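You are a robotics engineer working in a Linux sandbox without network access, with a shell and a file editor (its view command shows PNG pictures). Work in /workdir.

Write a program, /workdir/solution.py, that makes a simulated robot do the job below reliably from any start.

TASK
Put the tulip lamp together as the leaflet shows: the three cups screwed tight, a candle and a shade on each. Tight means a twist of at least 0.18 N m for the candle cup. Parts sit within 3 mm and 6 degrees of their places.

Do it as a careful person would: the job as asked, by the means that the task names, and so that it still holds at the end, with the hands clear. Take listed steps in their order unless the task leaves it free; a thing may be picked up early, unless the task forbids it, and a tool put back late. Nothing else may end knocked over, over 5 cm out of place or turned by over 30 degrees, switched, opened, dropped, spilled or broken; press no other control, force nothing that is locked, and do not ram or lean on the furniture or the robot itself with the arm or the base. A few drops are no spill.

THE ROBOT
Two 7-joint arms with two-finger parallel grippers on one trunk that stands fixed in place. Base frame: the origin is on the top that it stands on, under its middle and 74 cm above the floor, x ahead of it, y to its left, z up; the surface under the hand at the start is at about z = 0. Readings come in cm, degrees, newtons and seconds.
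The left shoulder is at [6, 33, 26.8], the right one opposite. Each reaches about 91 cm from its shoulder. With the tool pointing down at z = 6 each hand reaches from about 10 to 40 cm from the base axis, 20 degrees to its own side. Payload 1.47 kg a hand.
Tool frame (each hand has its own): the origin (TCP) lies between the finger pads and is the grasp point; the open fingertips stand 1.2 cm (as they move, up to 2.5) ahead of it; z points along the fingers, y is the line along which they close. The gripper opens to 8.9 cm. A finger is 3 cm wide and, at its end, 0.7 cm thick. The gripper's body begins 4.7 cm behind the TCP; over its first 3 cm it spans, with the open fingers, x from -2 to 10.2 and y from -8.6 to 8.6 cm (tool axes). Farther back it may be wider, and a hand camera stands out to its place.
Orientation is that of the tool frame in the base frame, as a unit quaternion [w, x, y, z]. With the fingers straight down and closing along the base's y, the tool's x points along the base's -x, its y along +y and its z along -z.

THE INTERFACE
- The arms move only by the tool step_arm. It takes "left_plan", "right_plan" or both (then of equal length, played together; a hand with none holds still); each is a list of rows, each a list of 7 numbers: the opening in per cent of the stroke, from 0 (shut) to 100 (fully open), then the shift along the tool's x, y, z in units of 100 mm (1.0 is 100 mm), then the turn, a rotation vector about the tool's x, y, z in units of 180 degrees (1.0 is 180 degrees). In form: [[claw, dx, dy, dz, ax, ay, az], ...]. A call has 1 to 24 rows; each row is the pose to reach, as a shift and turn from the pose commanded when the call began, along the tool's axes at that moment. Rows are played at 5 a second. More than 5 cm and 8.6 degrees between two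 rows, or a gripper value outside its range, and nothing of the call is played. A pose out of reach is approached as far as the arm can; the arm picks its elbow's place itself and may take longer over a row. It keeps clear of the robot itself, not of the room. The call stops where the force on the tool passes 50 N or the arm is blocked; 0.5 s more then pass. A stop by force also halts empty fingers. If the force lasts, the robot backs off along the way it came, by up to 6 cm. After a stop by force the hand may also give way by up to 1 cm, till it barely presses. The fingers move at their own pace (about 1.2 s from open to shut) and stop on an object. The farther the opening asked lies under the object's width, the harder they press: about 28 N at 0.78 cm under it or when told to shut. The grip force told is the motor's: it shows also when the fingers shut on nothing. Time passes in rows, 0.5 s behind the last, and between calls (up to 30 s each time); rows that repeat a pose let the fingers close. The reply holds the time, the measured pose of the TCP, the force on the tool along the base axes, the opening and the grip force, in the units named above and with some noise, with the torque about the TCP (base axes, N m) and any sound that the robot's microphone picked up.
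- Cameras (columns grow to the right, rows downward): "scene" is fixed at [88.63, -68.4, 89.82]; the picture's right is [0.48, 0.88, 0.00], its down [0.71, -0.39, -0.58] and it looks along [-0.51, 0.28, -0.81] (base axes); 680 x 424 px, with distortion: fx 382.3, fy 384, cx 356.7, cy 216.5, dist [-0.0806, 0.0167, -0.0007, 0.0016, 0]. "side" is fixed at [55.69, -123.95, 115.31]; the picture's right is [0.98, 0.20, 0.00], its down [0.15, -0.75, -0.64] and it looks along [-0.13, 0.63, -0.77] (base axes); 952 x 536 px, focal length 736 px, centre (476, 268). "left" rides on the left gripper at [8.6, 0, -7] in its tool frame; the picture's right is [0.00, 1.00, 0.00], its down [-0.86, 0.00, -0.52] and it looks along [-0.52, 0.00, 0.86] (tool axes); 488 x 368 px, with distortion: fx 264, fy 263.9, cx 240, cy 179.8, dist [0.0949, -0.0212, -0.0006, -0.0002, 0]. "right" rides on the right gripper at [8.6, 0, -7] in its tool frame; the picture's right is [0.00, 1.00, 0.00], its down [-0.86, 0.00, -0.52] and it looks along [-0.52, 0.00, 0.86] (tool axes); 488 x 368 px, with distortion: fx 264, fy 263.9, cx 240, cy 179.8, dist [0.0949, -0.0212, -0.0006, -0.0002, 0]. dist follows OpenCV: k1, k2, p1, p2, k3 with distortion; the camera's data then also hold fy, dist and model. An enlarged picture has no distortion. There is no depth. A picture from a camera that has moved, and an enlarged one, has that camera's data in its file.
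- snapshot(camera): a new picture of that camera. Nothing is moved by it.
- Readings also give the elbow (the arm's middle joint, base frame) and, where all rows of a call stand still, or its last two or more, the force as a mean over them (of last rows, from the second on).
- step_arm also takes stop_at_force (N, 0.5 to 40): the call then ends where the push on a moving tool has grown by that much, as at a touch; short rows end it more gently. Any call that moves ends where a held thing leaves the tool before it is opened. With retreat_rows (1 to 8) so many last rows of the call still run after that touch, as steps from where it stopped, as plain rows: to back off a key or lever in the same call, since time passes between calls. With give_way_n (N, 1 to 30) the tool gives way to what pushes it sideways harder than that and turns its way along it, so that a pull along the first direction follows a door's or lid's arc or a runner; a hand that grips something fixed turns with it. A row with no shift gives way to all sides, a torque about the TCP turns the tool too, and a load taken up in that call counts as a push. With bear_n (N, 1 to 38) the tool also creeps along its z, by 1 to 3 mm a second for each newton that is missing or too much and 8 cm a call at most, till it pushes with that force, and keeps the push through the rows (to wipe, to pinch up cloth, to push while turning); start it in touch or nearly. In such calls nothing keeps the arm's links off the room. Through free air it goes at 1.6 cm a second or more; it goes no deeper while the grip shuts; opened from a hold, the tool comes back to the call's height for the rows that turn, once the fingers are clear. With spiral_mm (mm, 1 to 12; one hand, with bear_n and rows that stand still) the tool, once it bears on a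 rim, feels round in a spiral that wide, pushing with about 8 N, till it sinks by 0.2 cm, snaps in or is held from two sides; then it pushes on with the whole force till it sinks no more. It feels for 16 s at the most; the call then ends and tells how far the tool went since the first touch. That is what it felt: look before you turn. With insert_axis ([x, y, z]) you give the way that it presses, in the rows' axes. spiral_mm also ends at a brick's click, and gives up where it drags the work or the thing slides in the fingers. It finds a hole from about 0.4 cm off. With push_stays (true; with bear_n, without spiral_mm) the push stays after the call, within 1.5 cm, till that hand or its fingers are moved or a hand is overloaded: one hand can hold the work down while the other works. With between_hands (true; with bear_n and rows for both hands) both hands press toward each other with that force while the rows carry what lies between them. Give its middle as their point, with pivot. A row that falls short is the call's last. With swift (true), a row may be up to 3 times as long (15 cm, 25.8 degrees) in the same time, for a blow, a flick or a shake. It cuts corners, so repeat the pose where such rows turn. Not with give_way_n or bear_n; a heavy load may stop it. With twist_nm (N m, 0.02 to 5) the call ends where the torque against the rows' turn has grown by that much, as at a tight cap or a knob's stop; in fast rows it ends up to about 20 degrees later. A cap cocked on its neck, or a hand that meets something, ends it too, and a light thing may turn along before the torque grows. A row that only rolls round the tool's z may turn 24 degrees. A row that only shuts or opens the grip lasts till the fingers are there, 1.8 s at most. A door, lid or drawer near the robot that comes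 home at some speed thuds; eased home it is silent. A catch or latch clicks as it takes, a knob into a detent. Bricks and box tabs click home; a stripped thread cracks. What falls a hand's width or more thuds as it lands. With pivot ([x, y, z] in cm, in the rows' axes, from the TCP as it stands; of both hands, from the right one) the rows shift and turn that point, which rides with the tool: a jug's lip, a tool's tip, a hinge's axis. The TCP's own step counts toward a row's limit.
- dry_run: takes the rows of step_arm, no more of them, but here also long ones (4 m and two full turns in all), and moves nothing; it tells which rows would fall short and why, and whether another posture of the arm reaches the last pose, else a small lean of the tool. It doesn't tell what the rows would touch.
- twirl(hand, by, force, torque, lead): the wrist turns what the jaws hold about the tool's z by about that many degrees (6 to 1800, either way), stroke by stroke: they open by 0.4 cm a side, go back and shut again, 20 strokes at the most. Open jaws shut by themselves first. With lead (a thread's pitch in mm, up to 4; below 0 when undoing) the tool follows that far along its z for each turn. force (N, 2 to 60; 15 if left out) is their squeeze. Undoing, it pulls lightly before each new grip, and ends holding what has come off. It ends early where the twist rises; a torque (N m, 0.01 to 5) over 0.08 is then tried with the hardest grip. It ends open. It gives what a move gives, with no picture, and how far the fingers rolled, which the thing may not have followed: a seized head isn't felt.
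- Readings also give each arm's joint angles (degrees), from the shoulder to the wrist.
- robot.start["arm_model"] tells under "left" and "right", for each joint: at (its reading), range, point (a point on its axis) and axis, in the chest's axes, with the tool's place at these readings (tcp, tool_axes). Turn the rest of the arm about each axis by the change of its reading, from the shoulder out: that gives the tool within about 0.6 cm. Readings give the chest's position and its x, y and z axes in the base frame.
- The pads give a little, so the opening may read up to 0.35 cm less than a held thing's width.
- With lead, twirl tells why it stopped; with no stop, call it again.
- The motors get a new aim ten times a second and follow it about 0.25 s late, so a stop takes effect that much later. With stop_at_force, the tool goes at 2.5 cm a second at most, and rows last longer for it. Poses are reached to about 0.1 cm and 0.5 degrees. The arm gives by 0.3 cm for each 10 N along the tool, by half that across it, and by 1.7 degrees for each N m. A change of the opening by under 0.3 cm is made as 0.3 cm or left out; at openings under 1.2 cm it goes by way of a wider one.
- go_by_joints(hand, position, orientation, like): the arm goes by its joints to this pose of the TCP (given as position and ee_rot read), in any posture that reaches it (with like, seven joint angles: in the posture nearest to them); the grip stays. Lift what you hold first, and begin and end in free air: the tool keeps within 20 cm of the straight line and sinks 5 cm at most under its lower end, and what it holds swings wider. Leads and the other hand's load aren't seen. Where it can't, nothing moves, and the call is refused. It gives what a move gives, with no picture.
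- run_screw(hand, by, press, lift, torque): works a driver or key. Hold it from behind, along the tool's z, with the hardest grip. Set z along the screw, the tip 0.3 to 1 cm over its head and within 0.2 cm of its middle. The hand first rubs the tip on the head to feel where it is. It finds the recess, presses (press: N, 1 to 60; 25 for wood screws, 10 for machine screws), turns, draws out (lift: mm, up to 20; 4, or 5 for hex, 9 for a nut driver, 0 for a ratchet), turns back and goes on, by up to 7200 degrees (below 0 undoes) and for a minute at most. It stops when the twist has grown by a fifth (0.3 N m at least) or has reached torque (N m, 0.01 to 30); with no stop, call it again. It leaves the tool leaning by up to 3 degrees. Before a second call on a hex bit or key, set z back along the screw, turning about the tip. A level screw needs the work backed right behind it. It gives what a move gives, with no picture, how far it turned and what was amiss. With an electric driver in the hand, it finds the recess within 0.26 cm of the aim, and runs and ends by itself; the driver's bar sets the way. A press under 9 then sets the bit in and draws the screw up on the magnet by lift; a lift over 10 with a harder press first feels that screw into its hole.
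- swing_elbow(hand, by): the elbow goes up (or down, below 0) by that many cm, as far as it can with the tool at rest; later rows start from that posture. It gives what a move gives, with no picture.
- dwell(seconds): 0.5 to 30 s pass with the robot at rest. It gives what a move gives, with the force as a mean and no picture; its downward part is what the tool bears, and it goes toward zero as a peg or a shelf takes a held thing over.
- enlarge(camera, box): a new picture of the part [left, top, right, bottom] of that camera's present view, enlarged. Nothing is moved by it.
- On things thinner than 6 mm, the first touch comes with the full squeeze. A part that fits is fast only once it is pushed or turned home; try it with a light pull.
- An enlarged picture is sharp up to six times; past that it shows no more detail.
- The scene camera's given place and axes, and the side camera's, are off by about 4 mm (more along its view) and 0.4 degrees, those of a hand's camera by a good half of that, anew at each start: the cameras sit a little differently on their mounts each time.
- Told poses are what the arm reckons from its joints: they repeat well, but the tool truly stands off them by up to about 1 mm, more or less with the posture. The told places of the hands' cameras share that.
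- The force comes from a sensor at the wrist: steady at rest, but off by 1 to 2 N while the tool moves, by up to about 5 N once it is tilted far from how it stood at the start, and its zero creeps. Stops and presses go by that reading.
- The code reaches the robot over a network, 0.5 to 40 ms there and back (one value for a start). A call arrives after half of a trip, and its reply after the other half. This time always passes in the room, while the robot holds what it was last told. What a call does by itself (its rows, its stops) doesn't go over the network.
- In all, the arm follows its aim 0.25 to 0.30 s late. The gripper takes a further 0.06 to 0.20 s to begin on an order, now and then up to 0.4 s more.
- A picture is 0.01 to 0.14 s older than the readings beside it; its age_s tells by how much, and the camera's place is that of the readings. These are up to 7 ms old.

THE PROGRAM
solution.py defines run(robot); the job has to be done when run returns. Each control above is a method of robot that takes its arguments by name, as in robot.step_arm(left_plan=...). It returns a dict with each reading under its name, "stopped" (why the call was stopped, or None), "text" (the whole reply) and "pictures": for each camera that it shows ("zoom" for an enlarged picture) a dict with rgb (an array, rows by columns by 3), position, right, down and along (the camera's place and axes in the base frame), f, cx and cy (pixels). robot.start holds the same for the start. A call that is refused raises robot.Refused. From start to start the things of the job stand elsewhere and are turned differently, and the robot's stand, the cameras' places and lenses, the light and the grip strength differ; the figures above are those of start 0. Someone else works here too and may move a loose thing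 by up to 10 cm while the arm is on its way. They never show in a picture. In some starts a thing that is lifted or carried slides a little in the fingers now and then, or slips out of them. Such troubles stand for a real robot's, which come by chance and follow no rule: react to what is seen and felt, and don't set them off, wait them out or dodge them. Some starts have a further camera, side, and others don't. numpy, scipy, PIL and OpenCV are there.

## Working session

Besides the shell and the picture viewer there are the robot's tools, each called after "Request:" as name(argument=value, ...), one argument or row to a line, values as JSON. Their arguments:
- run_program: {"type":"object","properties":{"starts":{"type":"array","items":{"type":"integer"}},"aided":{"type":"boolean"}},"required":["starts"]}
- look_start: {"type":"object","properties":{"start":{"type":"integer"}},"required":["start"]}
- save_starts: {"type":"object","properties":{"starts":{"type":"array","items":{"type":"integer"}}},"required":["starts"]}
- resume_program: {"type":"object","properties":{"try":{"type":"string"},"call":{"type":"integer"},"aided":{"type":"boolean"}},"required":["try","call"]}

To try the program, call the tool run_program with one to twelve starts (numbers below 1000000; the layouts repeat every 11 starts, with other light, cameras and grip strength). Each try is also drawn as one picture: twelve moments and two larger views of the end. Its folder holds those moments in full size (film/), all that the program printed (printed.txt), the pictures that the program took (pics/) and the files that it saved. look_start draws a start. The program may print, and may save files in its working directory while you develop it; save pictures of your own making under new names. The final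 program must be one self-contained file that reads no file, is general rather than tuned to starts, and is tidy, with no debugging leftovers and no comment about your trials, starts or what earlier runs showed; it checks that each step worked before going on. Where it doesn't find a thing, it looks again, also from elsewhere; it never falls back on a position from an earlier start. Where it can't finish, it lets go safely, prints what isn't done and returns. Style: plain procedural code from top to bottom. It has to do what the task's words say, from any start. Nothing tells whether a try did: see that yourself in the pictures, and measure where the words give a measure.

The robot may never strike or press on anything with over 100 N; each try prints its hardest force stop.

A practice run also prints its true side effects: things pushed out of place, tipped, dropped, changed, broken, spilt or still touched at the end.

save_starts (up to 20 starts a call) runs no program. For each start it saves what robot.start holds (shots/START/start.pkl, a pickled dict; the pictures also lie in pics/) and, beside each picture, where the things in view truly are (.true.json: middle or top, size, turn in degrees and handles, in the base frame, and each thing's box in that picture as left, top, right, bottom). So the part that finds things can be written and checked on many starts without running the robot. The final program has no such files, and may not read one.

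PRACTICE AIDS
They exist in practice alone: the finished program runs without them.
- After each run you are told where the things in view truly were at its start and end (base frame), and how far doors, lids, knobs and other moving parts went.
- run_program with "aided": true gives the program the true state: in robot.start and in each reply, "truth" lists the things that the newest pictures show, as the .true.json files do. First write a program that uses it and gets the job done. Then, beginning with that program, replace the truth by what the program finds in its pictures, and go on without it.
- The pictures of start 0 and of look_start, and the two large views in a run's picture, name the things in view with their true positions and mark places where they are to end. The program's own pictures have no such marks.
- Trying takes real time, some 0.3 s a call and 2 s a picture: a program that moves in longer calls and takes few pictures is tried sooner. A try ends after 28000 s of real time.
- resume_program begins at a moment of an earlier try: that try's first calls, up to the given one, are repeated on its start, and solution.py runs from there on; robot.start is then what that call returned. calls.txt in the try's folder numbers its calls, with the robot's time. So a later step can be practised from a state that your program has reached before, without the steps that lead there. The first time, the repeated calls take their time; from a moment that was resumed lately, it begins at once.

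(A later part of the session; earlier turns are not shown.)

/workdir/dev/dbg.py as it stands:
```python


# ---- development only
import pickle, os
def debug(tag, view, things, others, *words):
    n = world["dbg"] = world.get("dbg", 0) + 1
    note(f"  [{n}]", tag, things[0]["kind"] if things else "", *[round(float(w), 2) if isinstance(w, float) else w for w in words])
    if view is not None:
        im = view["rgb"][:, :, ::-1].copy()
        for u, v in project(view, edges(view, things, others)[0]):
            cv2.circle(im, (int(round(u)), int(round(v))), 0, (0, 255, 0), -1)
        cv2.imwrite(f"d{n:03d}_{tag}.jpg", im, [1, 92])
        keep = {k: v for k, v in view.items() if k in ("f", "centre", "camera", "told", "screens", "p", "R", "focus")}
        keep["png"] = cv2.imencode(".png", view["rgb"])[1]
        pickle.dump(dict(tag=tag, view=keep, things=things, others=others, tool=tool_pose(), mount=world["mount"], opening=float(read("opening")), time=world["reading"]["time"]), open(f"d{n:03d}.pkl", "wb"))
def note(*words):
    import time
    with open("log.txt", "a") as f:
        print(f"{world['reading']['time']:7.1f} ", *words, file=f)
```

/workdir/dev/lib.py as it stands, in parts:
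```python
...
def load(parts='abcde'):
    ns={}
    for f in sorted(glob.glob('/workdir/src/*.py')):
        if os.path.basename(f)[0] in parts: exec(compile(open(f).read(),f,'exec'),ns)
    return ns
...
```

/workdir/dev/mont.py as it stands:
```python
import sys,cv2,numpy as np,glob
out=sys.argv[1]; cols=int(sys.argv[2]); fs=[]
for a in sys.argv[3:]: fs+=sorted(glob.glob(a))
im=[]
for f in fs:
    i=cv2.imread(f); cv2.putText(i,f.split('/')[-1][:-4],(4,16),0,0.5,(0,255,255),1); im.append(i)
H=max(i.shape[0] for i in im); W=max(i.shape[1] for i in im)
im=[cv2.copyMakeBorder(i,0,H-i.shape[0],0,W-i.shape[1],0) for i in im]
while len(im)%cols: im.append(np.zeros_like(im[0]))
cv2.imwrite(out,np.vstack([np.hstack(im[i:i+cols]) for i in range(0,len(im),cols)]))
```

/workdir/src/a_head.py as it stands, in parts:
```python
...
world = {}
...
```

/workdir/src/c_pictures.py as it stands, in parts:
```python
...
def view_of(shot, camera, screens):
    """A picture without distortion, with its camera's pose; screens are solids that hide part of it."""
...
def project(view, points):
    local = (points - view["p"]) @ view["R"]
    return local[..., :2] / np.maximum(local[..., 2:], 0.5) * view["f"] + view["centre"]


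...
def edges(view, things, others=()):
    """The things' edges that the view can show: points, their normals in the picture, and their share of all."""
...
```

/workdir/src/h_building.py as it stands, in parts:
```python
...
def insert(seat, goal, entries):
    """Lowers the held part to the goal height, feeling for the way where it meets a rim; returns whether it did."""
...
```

```bash
cd /workdir; mkdir -p keep; cp solution.py keep/v1.py; d=runs/014_start1; cut -c1-130 $d/log.txt | tail -n +171 | grep -v confirm; python dev/mont.py pics/e.png 4 $d/d0{03,04,07,21,22,24,32,33,34,43,53}_*.jpg $d/d123*.jpg
```

```text
  624.0  the cup was turned by 47.0 degrees: the twist at the wrist rose to the torque asked for
  626.4    [140] seat cup 0.9 [0.   0.05 0.1 ] 1.2
  626.4  the cup is on post 0
  626.4  taking the cup at [  2.7 -19.    1.8] lean -30
  628.4  could not take the cup: no way there
  628.4  taking the cup at [  2.7 -19.    1.8] lean -35
  630.6  could not take the cup: no way there
  630.6  taking the cup at [9.5 4.  1.8] lean -35
  646.4    [143] held cup 0.85 [1.02 0.   2.99] [1.06 0.09 2.96] [ 0.  -0.3 -0. ]
  654.6  taking the cup at [12.9  6.4  1.8] lean 0
  672.8    [146] held cup 0.85 [0.04 0.01 3.81] [ 0.2  -0.03  3.66] [-0.  -0.7 -0. ]
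  672.8    [147] lamp foot 0.68 [ 0.06 -0.04  0.  ] 135.0
  677.5    [148] lower  False short 0.21 push [-0.1  0.   1.2]
  746.8  the cup was turned by 1020.0 degrees: None
  770.6  the cup was turned by 63.0 degrees: the twist at the wrist rose to the torque asked for
  773.0    [149] seat cup 0.89 [-0.08  0.02  0.09] 0.2
  773.0  the cup is on post -1
  773.0  taking the cup at [  2.7 -18.8   1.8] lean -35
  792.3    [152] held cup 0.87 [ 1.14 -0.01  3.04] [1.1  0.05 3.09] [0.2 1.6 0. ]
  800.5  taking the cup at [13.3 -5.9  1.8] lean 0
  818.1    [155] held cup 0.86 [0.04 0.01 3.8 ] [-0.21  0.07  3.87] [-0.  -0.6 -0. ]
  818.1    [156] lamp foot 0.7 [-0.11  0.12  0.  ] 135.4
  823.3    [157] lower  False short 0.02 push [0.3 0.  0.9]
  899.9  the cup was turned by 1082.0 degrees: the twist at the wrist rose to the torque asked for
  902.3    [158] seat cup 0.93 [-0.02  0.01  0.13] 0.9
  902.3  the cup is on post 1
  902.3  taking the candle at [ 66.  -59.    3.5] lean 0
  923.2    [161] held candle 0.88 [0.02 0.01 6.43] [ 0.06 -0.02  6.38] [-0.4  0.8 -0. ]
  923.2    [162] lamp foot 0.82 [-0.01  0.04  0.  ] 135.4
  927.6    [163] lower  False short 1.61 push [ 0.1 -0.6 -0.2]
  929.9    [164] lower  True short 0.12 push [ 1.1 -0.6  1. ]
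  933.4    [165] seat candle 0.95 [ 0.02 -0.01  0.21] 0.6
  933.4  the candle is on post 0
  933.4  taking the candle at [ 28.8 -43.8   3.5] lean 0
  949.5    [168] held candle 0.9 [ 0.05 -0.02  6.47] [ 0.1  -0.04  6.37] [-0.1 -0.2 -0. ]
  949.5    [169] lamp foot 0.83 [-0.03  0.03  0.  ] 135.0
  953.9    [170] lower  False short 1.17 push [ 0.6 -0.2 -0.5]
  956.0    [171] lower  True short 0.21 push [ 2.3 -1.7  1.3]
  959.7    [172] seat candle 0.96 [ 0.02 -0.01  0.2 ] 0.8
  959.7  the candle is on post -1
  959.7  taking the candle at [ 67.7 -22.9   3.5] lean 0
  979.3    [175] held candle 0.91 [-0.01  0.    6.41] [-0.12  0.1   6.33] [-0.4  0.2  0. ]
  979.3    [176] lamp foot 0.81 [-0.02  0.01  0.  ] 135.8
  983.3    [177] lower  False short 1.68 push [-0.1 -0.1  0.6]
  984.6    [178] lower  False short 1.1 push [ 0.1  0.2 -0.2]
  986.6    [179] lower  True short 0.19 push [-0.4 -0.5  2.7]
  990.0    [180] seat candle 0.94 [-0.01  0.01  0.2 ] 0.5
  990.0  the candle is on post 1
  990.0  taking the shade at [ 67.5 -43.9   4.2] lean 0
 1009.0    [183] held shade 0.79 [-0.08 -0.01  6.47] [-0.09 -0.08  6.47] [ 0.3 -0.1 -0. ]
 1009.0    [184] lamp foot 0.87 [ 0.01 -0.03  0.  ] 135.3
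 1017.8    [185] lower  True short 0.05 push [0.2 0.2 0.4]
 1021.5    [186] seat shade 0.85 [ 0.03 -0.03  0.13] 0.6
 1021.5  the shade is on post -1
 1021.5  taking the shade at [ 55.8 -39.3   4.2] lean 0
 1040.1    [189] held shade 0.74 [-0.07 -0.01  6.48] [-0.21  0.02  6.43] [-0. -1.  0.]
 1040.1    [190] lamp foot 0.85 [ 0.07 -0.08  0.  ] 135.4
 1048.3    [191] lower  False short 0.89 push [-0.2  0.1  0. ]
 1050.1    [192] lower  False short 0.15 push [-1.1  0.7  0.6]
 1053.8    [193] seat shade 0.78 [-0.01  0.    0.06] 0.5
 1053.8  the shade is on post 1
 1053.8  taking the shade at [ 43.1 -56.2   4.2] lean 0
 1074.1    [196] held shade 0.79 [-0.09 -0.02  6.49] [ 0.1  -0.05  6.43] [ 0.5  0.5 -0. ]
 1074.1    [197] lamp foot 0.86 [-0.05  0.06  0.  ] 135.4
 1083.0    [198] lower  True short 0.19 push [-0.5 -0.2  2.8]
 1086.7    [199] seat shade 0.86 [-0.    0.    0.03] 0.7
 1086.7  the shade is on post 0
```

View /workdir/pics/e.png

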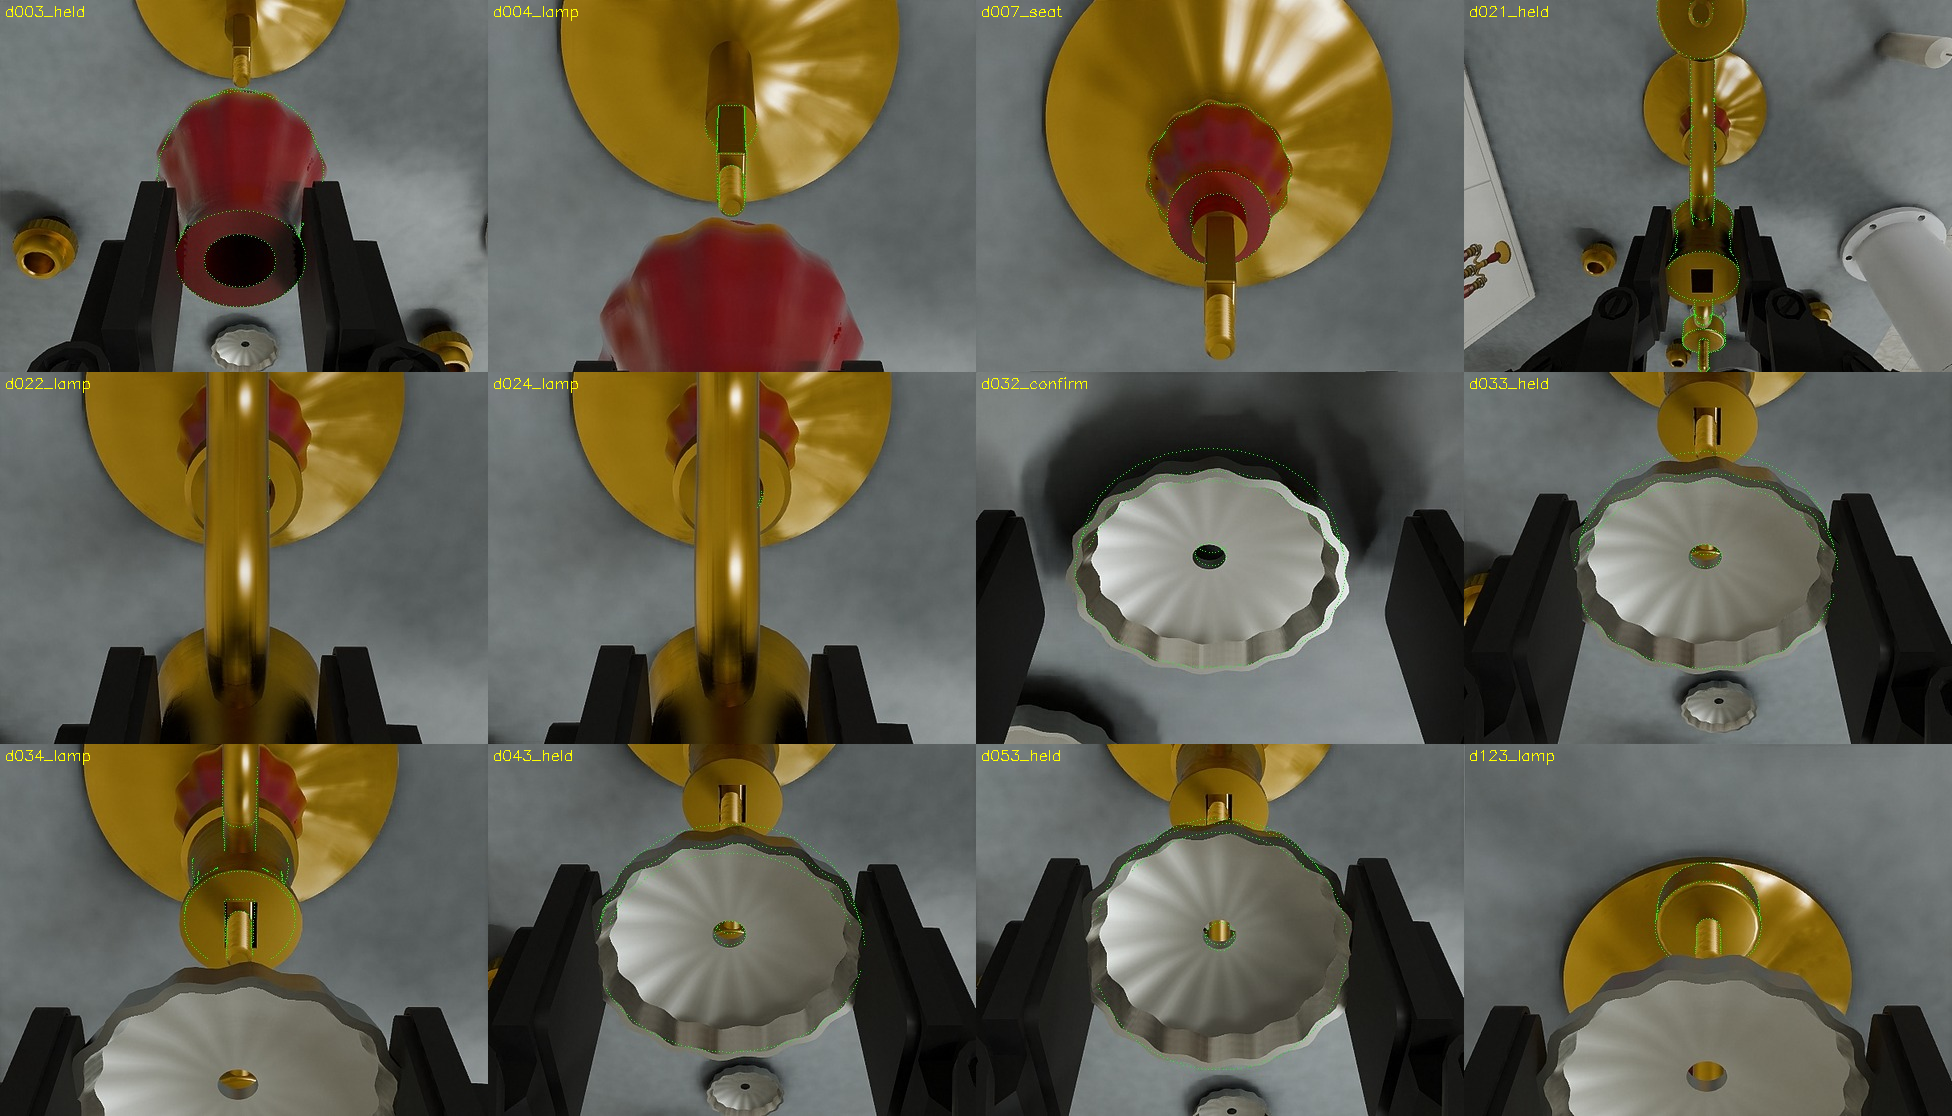

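```bash
cd /workdir; cat >> dev/lib.py <<'E'
def dbg_load(f):
    d=pickle.load(open(f,'rb')); k=d['view']; world['mount']=d['mount']
    p,R=k['told']
    shot=dict(rgb=cv2.imdecode(k['png'],1),f=k['f'],cx=k['centre'][0],cy=k['centre'][1],position=p,right=R[:,0],down=R[:,1],along=R[:,2])
    v=view_of(shot,k['camera'],k['screens'])
    if 'focus' in k: v['focus']=k['focus']
    d['view']=v; return d
E
cat > dev/show.py <<'E'
import sys; sys.path.insert(0,'dev')
from lib import *
run=sys.argv[1]; cols=int(sys.argv[2]); sc=float(sys.argv[3]); ims=[]
for n in sys.argv[4:]:
    d=dbg_load(f'{run}/d{int(n):03d}.pkl'); v=d['view']
    im=cv2.resize(v['rgb'][:,:,::-1],None,fx=sc,fy=sc,interpolation=cv2.INTER_CUBIC)
    for u,w in (project(v,edges(v,d['things'],d['others'])[0])+.5)*sc-.5: cv2.circle(im,(int(round(u)),int(round(w))),1 if sc>1.2 else 0,(0,255,0),-1)
    cv2.putText(im,n+d['tag'],(4,16),0,.5,(0,255,255),1); ims.append(im)
while len(ims)%cols: ims.append(ims[0]*0)
cv2.imwrite('pics/e.png',np.vstack([np.hstack(ims[i:i+cols]) for i in range(0,len(ims),cols)]))
E
python dev/show.py runs/014_start1 3 1.35 31 126 127 136 137 140 165 183 186
```

```text
(no output)
```

View /workdir/pics/e.png

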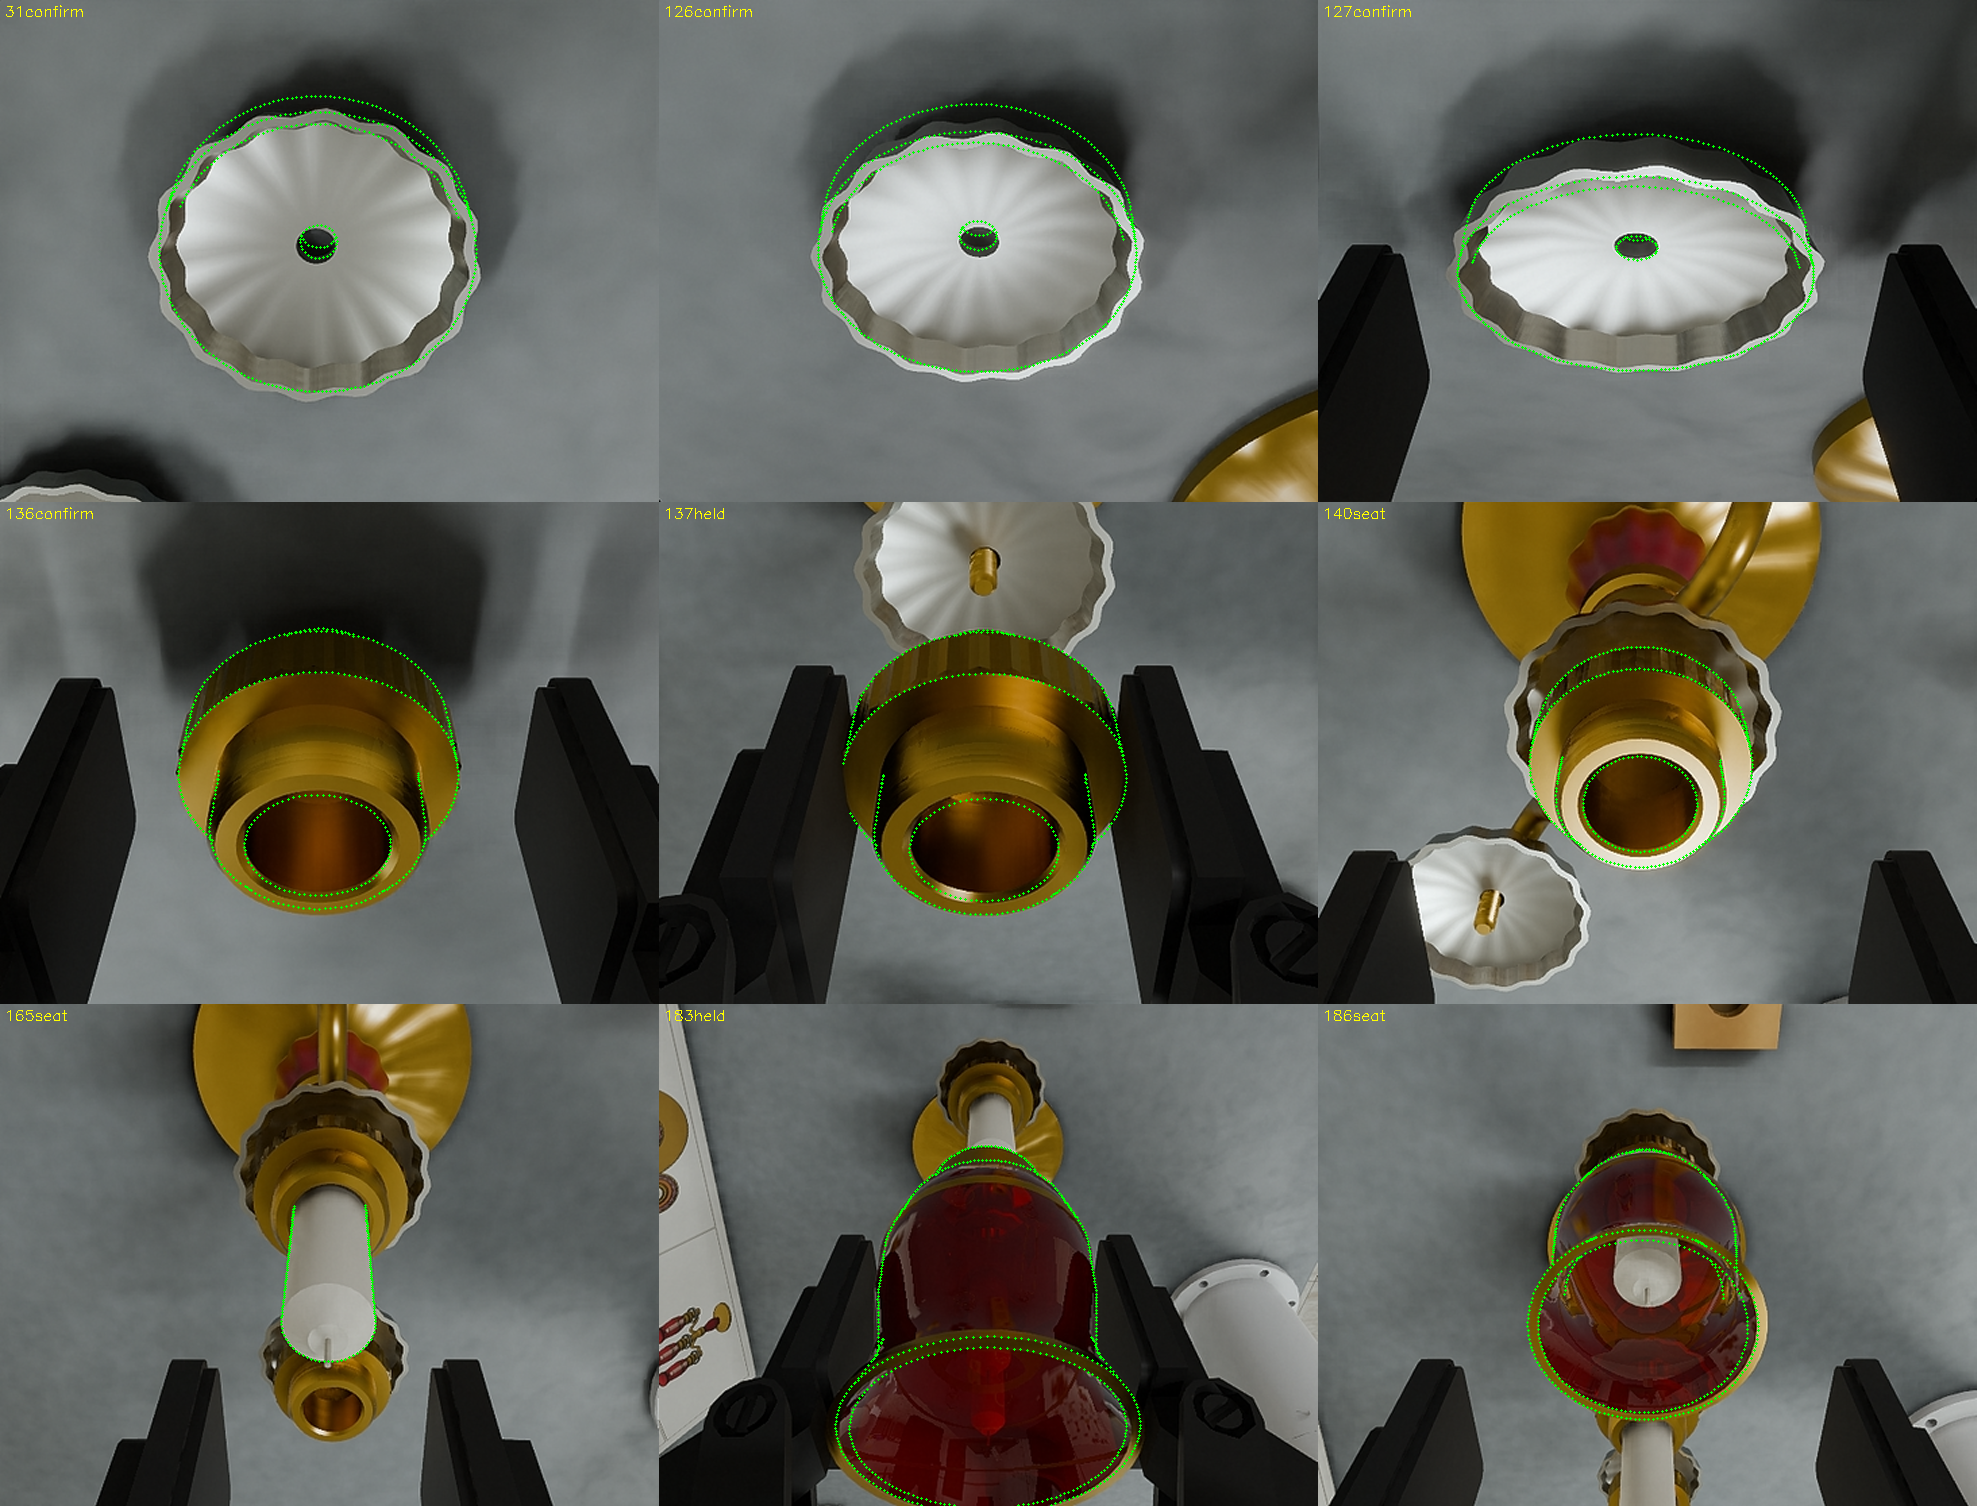

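```bash
cd /workdir; ls; wc -l src/*.py dev/*; cat dev/build.sh; cat src/a_*.py src/b_*.py
```

```text
dev
keep
m1.png
m2.png
pics
runs
shots
solution.py
src
start0
      54 src/a_head.py
     119 src/b_shapes.py
     296 src/c_pictures.py
     203 src/d_finding.py
     218 src/e_motion.py
     209 src/f_looking.py
     300 src/g_picking.py
     242 src/h_building.py
      68 dev/base0.py
       1 dev/build.sh
      19 dev/dbg.py
      24 dev/grid.py
      37 dev/kin0.py
      57 dev/lib.py
       1 dev/model10.py
      10 dev/mont.py
      18 dev/ortho.py
   48514 dev/parts1.pkl
   17195 dev/parts2.pkl
      10 dev/show.py
      27 dev/t1.py
      29 dev/t_find.py
      34 dev/t_survey.py
       8 dev/truth.py
   67693 total
cd /workdir; (for f in src/*.py; do cat $f; echo; echo; done; cat dev/dbg.py) > solution.py; python -c "import solution"; wc -l solution.py
"""Puts the tulip lamp together: stem, collar, branch, dishes, cups, candles, shades.

Lengths are in cm, angles in degrees, forces in N.  A pose is a point p and a matrix R whose
columns are the axes.  A thing is a dict with its kind and the pose of the middle of its underside.
"""
import cv2
import numpy as np
from scipy.spatial.transform import Rotation

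X, Y, Z = np.eye(3)
world = {}


# ---------------------------------------------------------------- small geometry

def turn(axis, degrees):
    return Rotation.from_rotvec(np.asarray(axis, float) * np.radians(degrees)).as_matrix()


def heading(degrees):
    return np.array([np.cos(np.radians(degrees)), np.sin(np.radians(degrees)), 0.0])


def azimuth(v):
    return np.degrees(np.arctan2(v[..., 1], v[..., 0]))


def wrap(degrees):
    return (degrees + 180) % 360 - 180


def unit(v):
    return v / (np.linalg.norm(v, axis=-1, keepdims=True) + 1e-12)


def angle_between(a, b):
    return np.degrees(np.arccos(np.clip(a @ b, -1, 1)))


def turn_onto(a, b):
    """The smallest rotation that takes direction a to direction b."""
    return turn(unit(np.cross(a, b)), angle_between(a, b))


def level_distance(a, b):
    return np.linalg.norm((a - b)[..., :2], axis=-1)


def tool_down(yaw, lean=0.0):
    """Fingers down and the camera's side towards yaw; a positive lean swings the fingers that way."""
    x = heading(yaw)
    return np.column_stack([x, np.cross(-Z, x), -Z]) @ turn(Y, lean)


# ---------------------------------------------------------------- shapes

def lathe(profile, creases=(), p=(0, 0, 0), R=np.eye(3)):
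    """A solid of revolution.  profile: (radius, height) round its section; creases: corners seen as lines."""
    profile = np.array(profile, float)
    radius, top = profile.max(0)
    section = np.zeros((int(top * 40) + 3, int(radius * 40) + 3), np.uint8)
    outline = np.round(profile * 40 + [0, 1]).astype(np.int32)
    cv2.fillPoly(section, [outline], 1)
    return dict(profile=profile, creases=creases, p=np.array(p, float), R=R,
                half=np.array([radius, radius, top / 2]), section=cv2.erode(section, np.ones((3, 3))) > 0)


def rod(radius, a, b):
    a, b = np.array(a, float), np.array(b, float)
    length = np.linalg.norm(b - a)
    return lathe([(0, 0), (radius, 0), (radius, length), (0, length)], (), a, turn_onto(Z, unit(b - a)))


def box(size, p=(0, 0, 0), R=np.eye(3)):
    """A box that stands with the middle of its underside at p."""
    return dict(p=np.array(p, float), R=R, half=np.array(size, float) / 2)


def stud(p):
    return lathe([(0, 0), (0.29, 0), (0.29, 1.48), (0.2, 1.6), (0, 1.6)], (), p)


def branch_solids():
    solids = [lathe([(0, 0), (1.35, 0), (1.35, 0.4), (1.15, 0.9), (1.15, 2.5), (1.35, 3.0), (1.35, 3.4), (0, 3.4)], (6,))]
    bends = [(1.1, 1.6), (2.3, 2.35), (3.2, 2.62), (4.0, 2.3), (4.9, 1.1), (5.8, 0.54), (7.3, 0.52)]
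    for side in (-1, 1):
        solids += [lathe([(0, 0), (1.3, 0), (1.3, 1.0), (0, 1.0)], (2,), (side * ARM, 0, 0)), stud((side * ARM, 0, 1))]
        solids += [rod(0.4, (side * a[0], 0, a[1]), (side * b[0], 0, b[1])) for a, b in zip(bends, bends[1:])]
    return solids


ARM = 8.5
SHAPES = {
    "stem": [lathe([(0.75, 0), (1.45, 0), (1.45, 0.4), (2.03, 1.3), (2.13, 2.2), (1.53, 3.6), (1.25, 4.5),
                    (1.38, 5.2), (0.75, 5.2)], (0, 1, 7, 8))],
    "collar": [lathe([(0.75, 0), (1.5, 0), (1.7, 0.2), (1.7, 1.0), (1.5, 1.2), (0.75, 1.2)], (0, 5))],
    "branch": branch_solids(),
    "dish": [lathe([(0.33, 0), (1.3, 0), (2.72, 0.45), (2.72, 1.2), (2.52, 1.2), (2.5, 0.6), (1.3, 0.4),
                    (0.33, 0.4)], (0, 3, 7))],
    "cup": [lathe([(0.33, 0), (1.2, 0), (1.2, 0.8), (2.09, 1.4), (2.09, 2.4), (1.5, 2.4), (1.5, 3.4), (1.3, 3.6),
                   (1.0, 3.6), (1.0, 1.8), (0.33, 1.8)], (0, 1, 4, 8))],
    "candle": [lathe([(0, 0), (0.85, 0), (0.95, 0.2), (0.95, 6.4), (0.38, 7.0), (0, 7.0)])],
    "shade": [lathe([(1.55, 0), (1.88, 0), (1.88, 1.1), (2.55, 2.2), (2.82, 3.6), (2.68, 5.2), (2.33, 6.9),
                     (2.45, 7.6), (2.8, 8.5), (2.55, 8.5), (2.1, 7.0), (2.55, 3.6), (1.55, 1.1)], (0, 1, 8, 9))],
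    "foot": [lathe([(0, 0), (6.0, 0), (6.0, 0.5), (1.6, 2.0), (0, 2.0)]),
             lathe([(0, 0), (0.7, 0), (0.7, 6.4), (0, 6.4)], (), (0, 0, 2)),
             box((1.2, 0.7, 3.4), (0, 0, 8.4)), stud((0, 0, 11.8))],
    "block": [box((15.0, 5.0, 2.1))],
    "leaflet": [box((42.0, 0.3, 30.3), (0, -9.4, 0), turn(X, -30))],
    "column": [lathe([(0, 0), (6.4, 0), (6.4, 1.0), (0, 1.0)]), rod(4.8, (0, 0, 0), (0, 0, 32))],
    "trunk": [rod(5.4, (0, 0, 0), (0, 0, 8)), box((21, 5.5, 3.5), (-2, 0, 8)), rod(2.3, (-0.5, 0, 10), (-14, 0, 75))],
}
SHAPES.update(key=SHAPES["foot"][2:3], pin=SHAPES["foot"][1::2])
BULK = dict(SHAPES, branch=[box((19.6, 2.7, 3.4))], leaflet=SHAPES["leaflet"] + [box((42, 14, 9), (0, 3, 0))])
BULK_SEEN = dict(SHAPES, leaflet=SHAPES["leaflet"] + [box((42, 0.3, 22), (0, 9.6, 0), turn(X, 22)), box((42, 19, 0.3))])


def thing(kind, p, R=np.eye(3)):
    return dict(kind=kind, p=np.array(p, float), R=R)


def solids_of(things, shapes=SHAPES):
    """The solids of these things, placed in the base frame."""
    return [dict(s, p=t["p"] + t["R"] @ s["p"], R=t["R"] @ s["R"]) for t in things for s in shapes[t["kind"]]]


def height_of(kind):
    return max(s["p"][2] + 2 * s["half"][2] * s["R"][2, 2] for s in SHAPES[kind])


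def radius_of(kind):
    return SHAPES[kind][0]["half"][0]


def middle(t):
    return t["p"] + t["R"][:, 2] * height_of(t["kind"]) / 2


def hull_rings(solid, count=24):
    """Rings of points, (rings, count, 3); each two neighbours span one convex piece of the solid."""
    if "profile" in solid:
        around = np.linspace(0, 2 * np.pi, count, endpoint=False)
        r, z = solid["profile"].T[:, :, None]
        local = np.stack([r * np.cos(around), r * np.sin(around), z + 0 * around], -1)
    else:
        local = np.array([[(x, y, z) for x in (-1, 1) for y in (-1, 1)] for z in (0, 2)]) * solid["half"]
    return local @ solid["R"].T + solid["p"]


def distance_to(solid, points):
    """Signed distance from points to the cylinder or box that bounds the solid."""
    local = np.abs((points - solid["p"]) @ solid["R"] - [0, 0, solid["half"][2]])
    if "profile" in solid:
        local = np.stack([np.hypot(local[..., 0], local[..., 1]), local[..., 2]], -1) - solid["half"][1:]
    else:
        local = local - solid["half"]
    return np.linalg.norm(np.maximum(local, 0), axis=-1) + np.minimum(local.max(-1), 0)


def fingertip(opening):
    """How far the fingertips stand ahead of the TCP at this opening."""
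    return np.sqrt(5.5 ** 2 - (opening / 2 - 0.9) ** 2) - 3.0


def finger_solids(p, R, opening):
    solids = []
    for side in (-1, 1):
        for thickness, back in ((0.95, 0.0), (1.5, 0.75), (2.6, 3.4)):
            corner = np.array([0, side * (opening + thickness) / 2, fingertip(opening) - 7])
            solids.append(box((3.1, thickness, 7 - back), p + R @ corner, R))
    return solids
```

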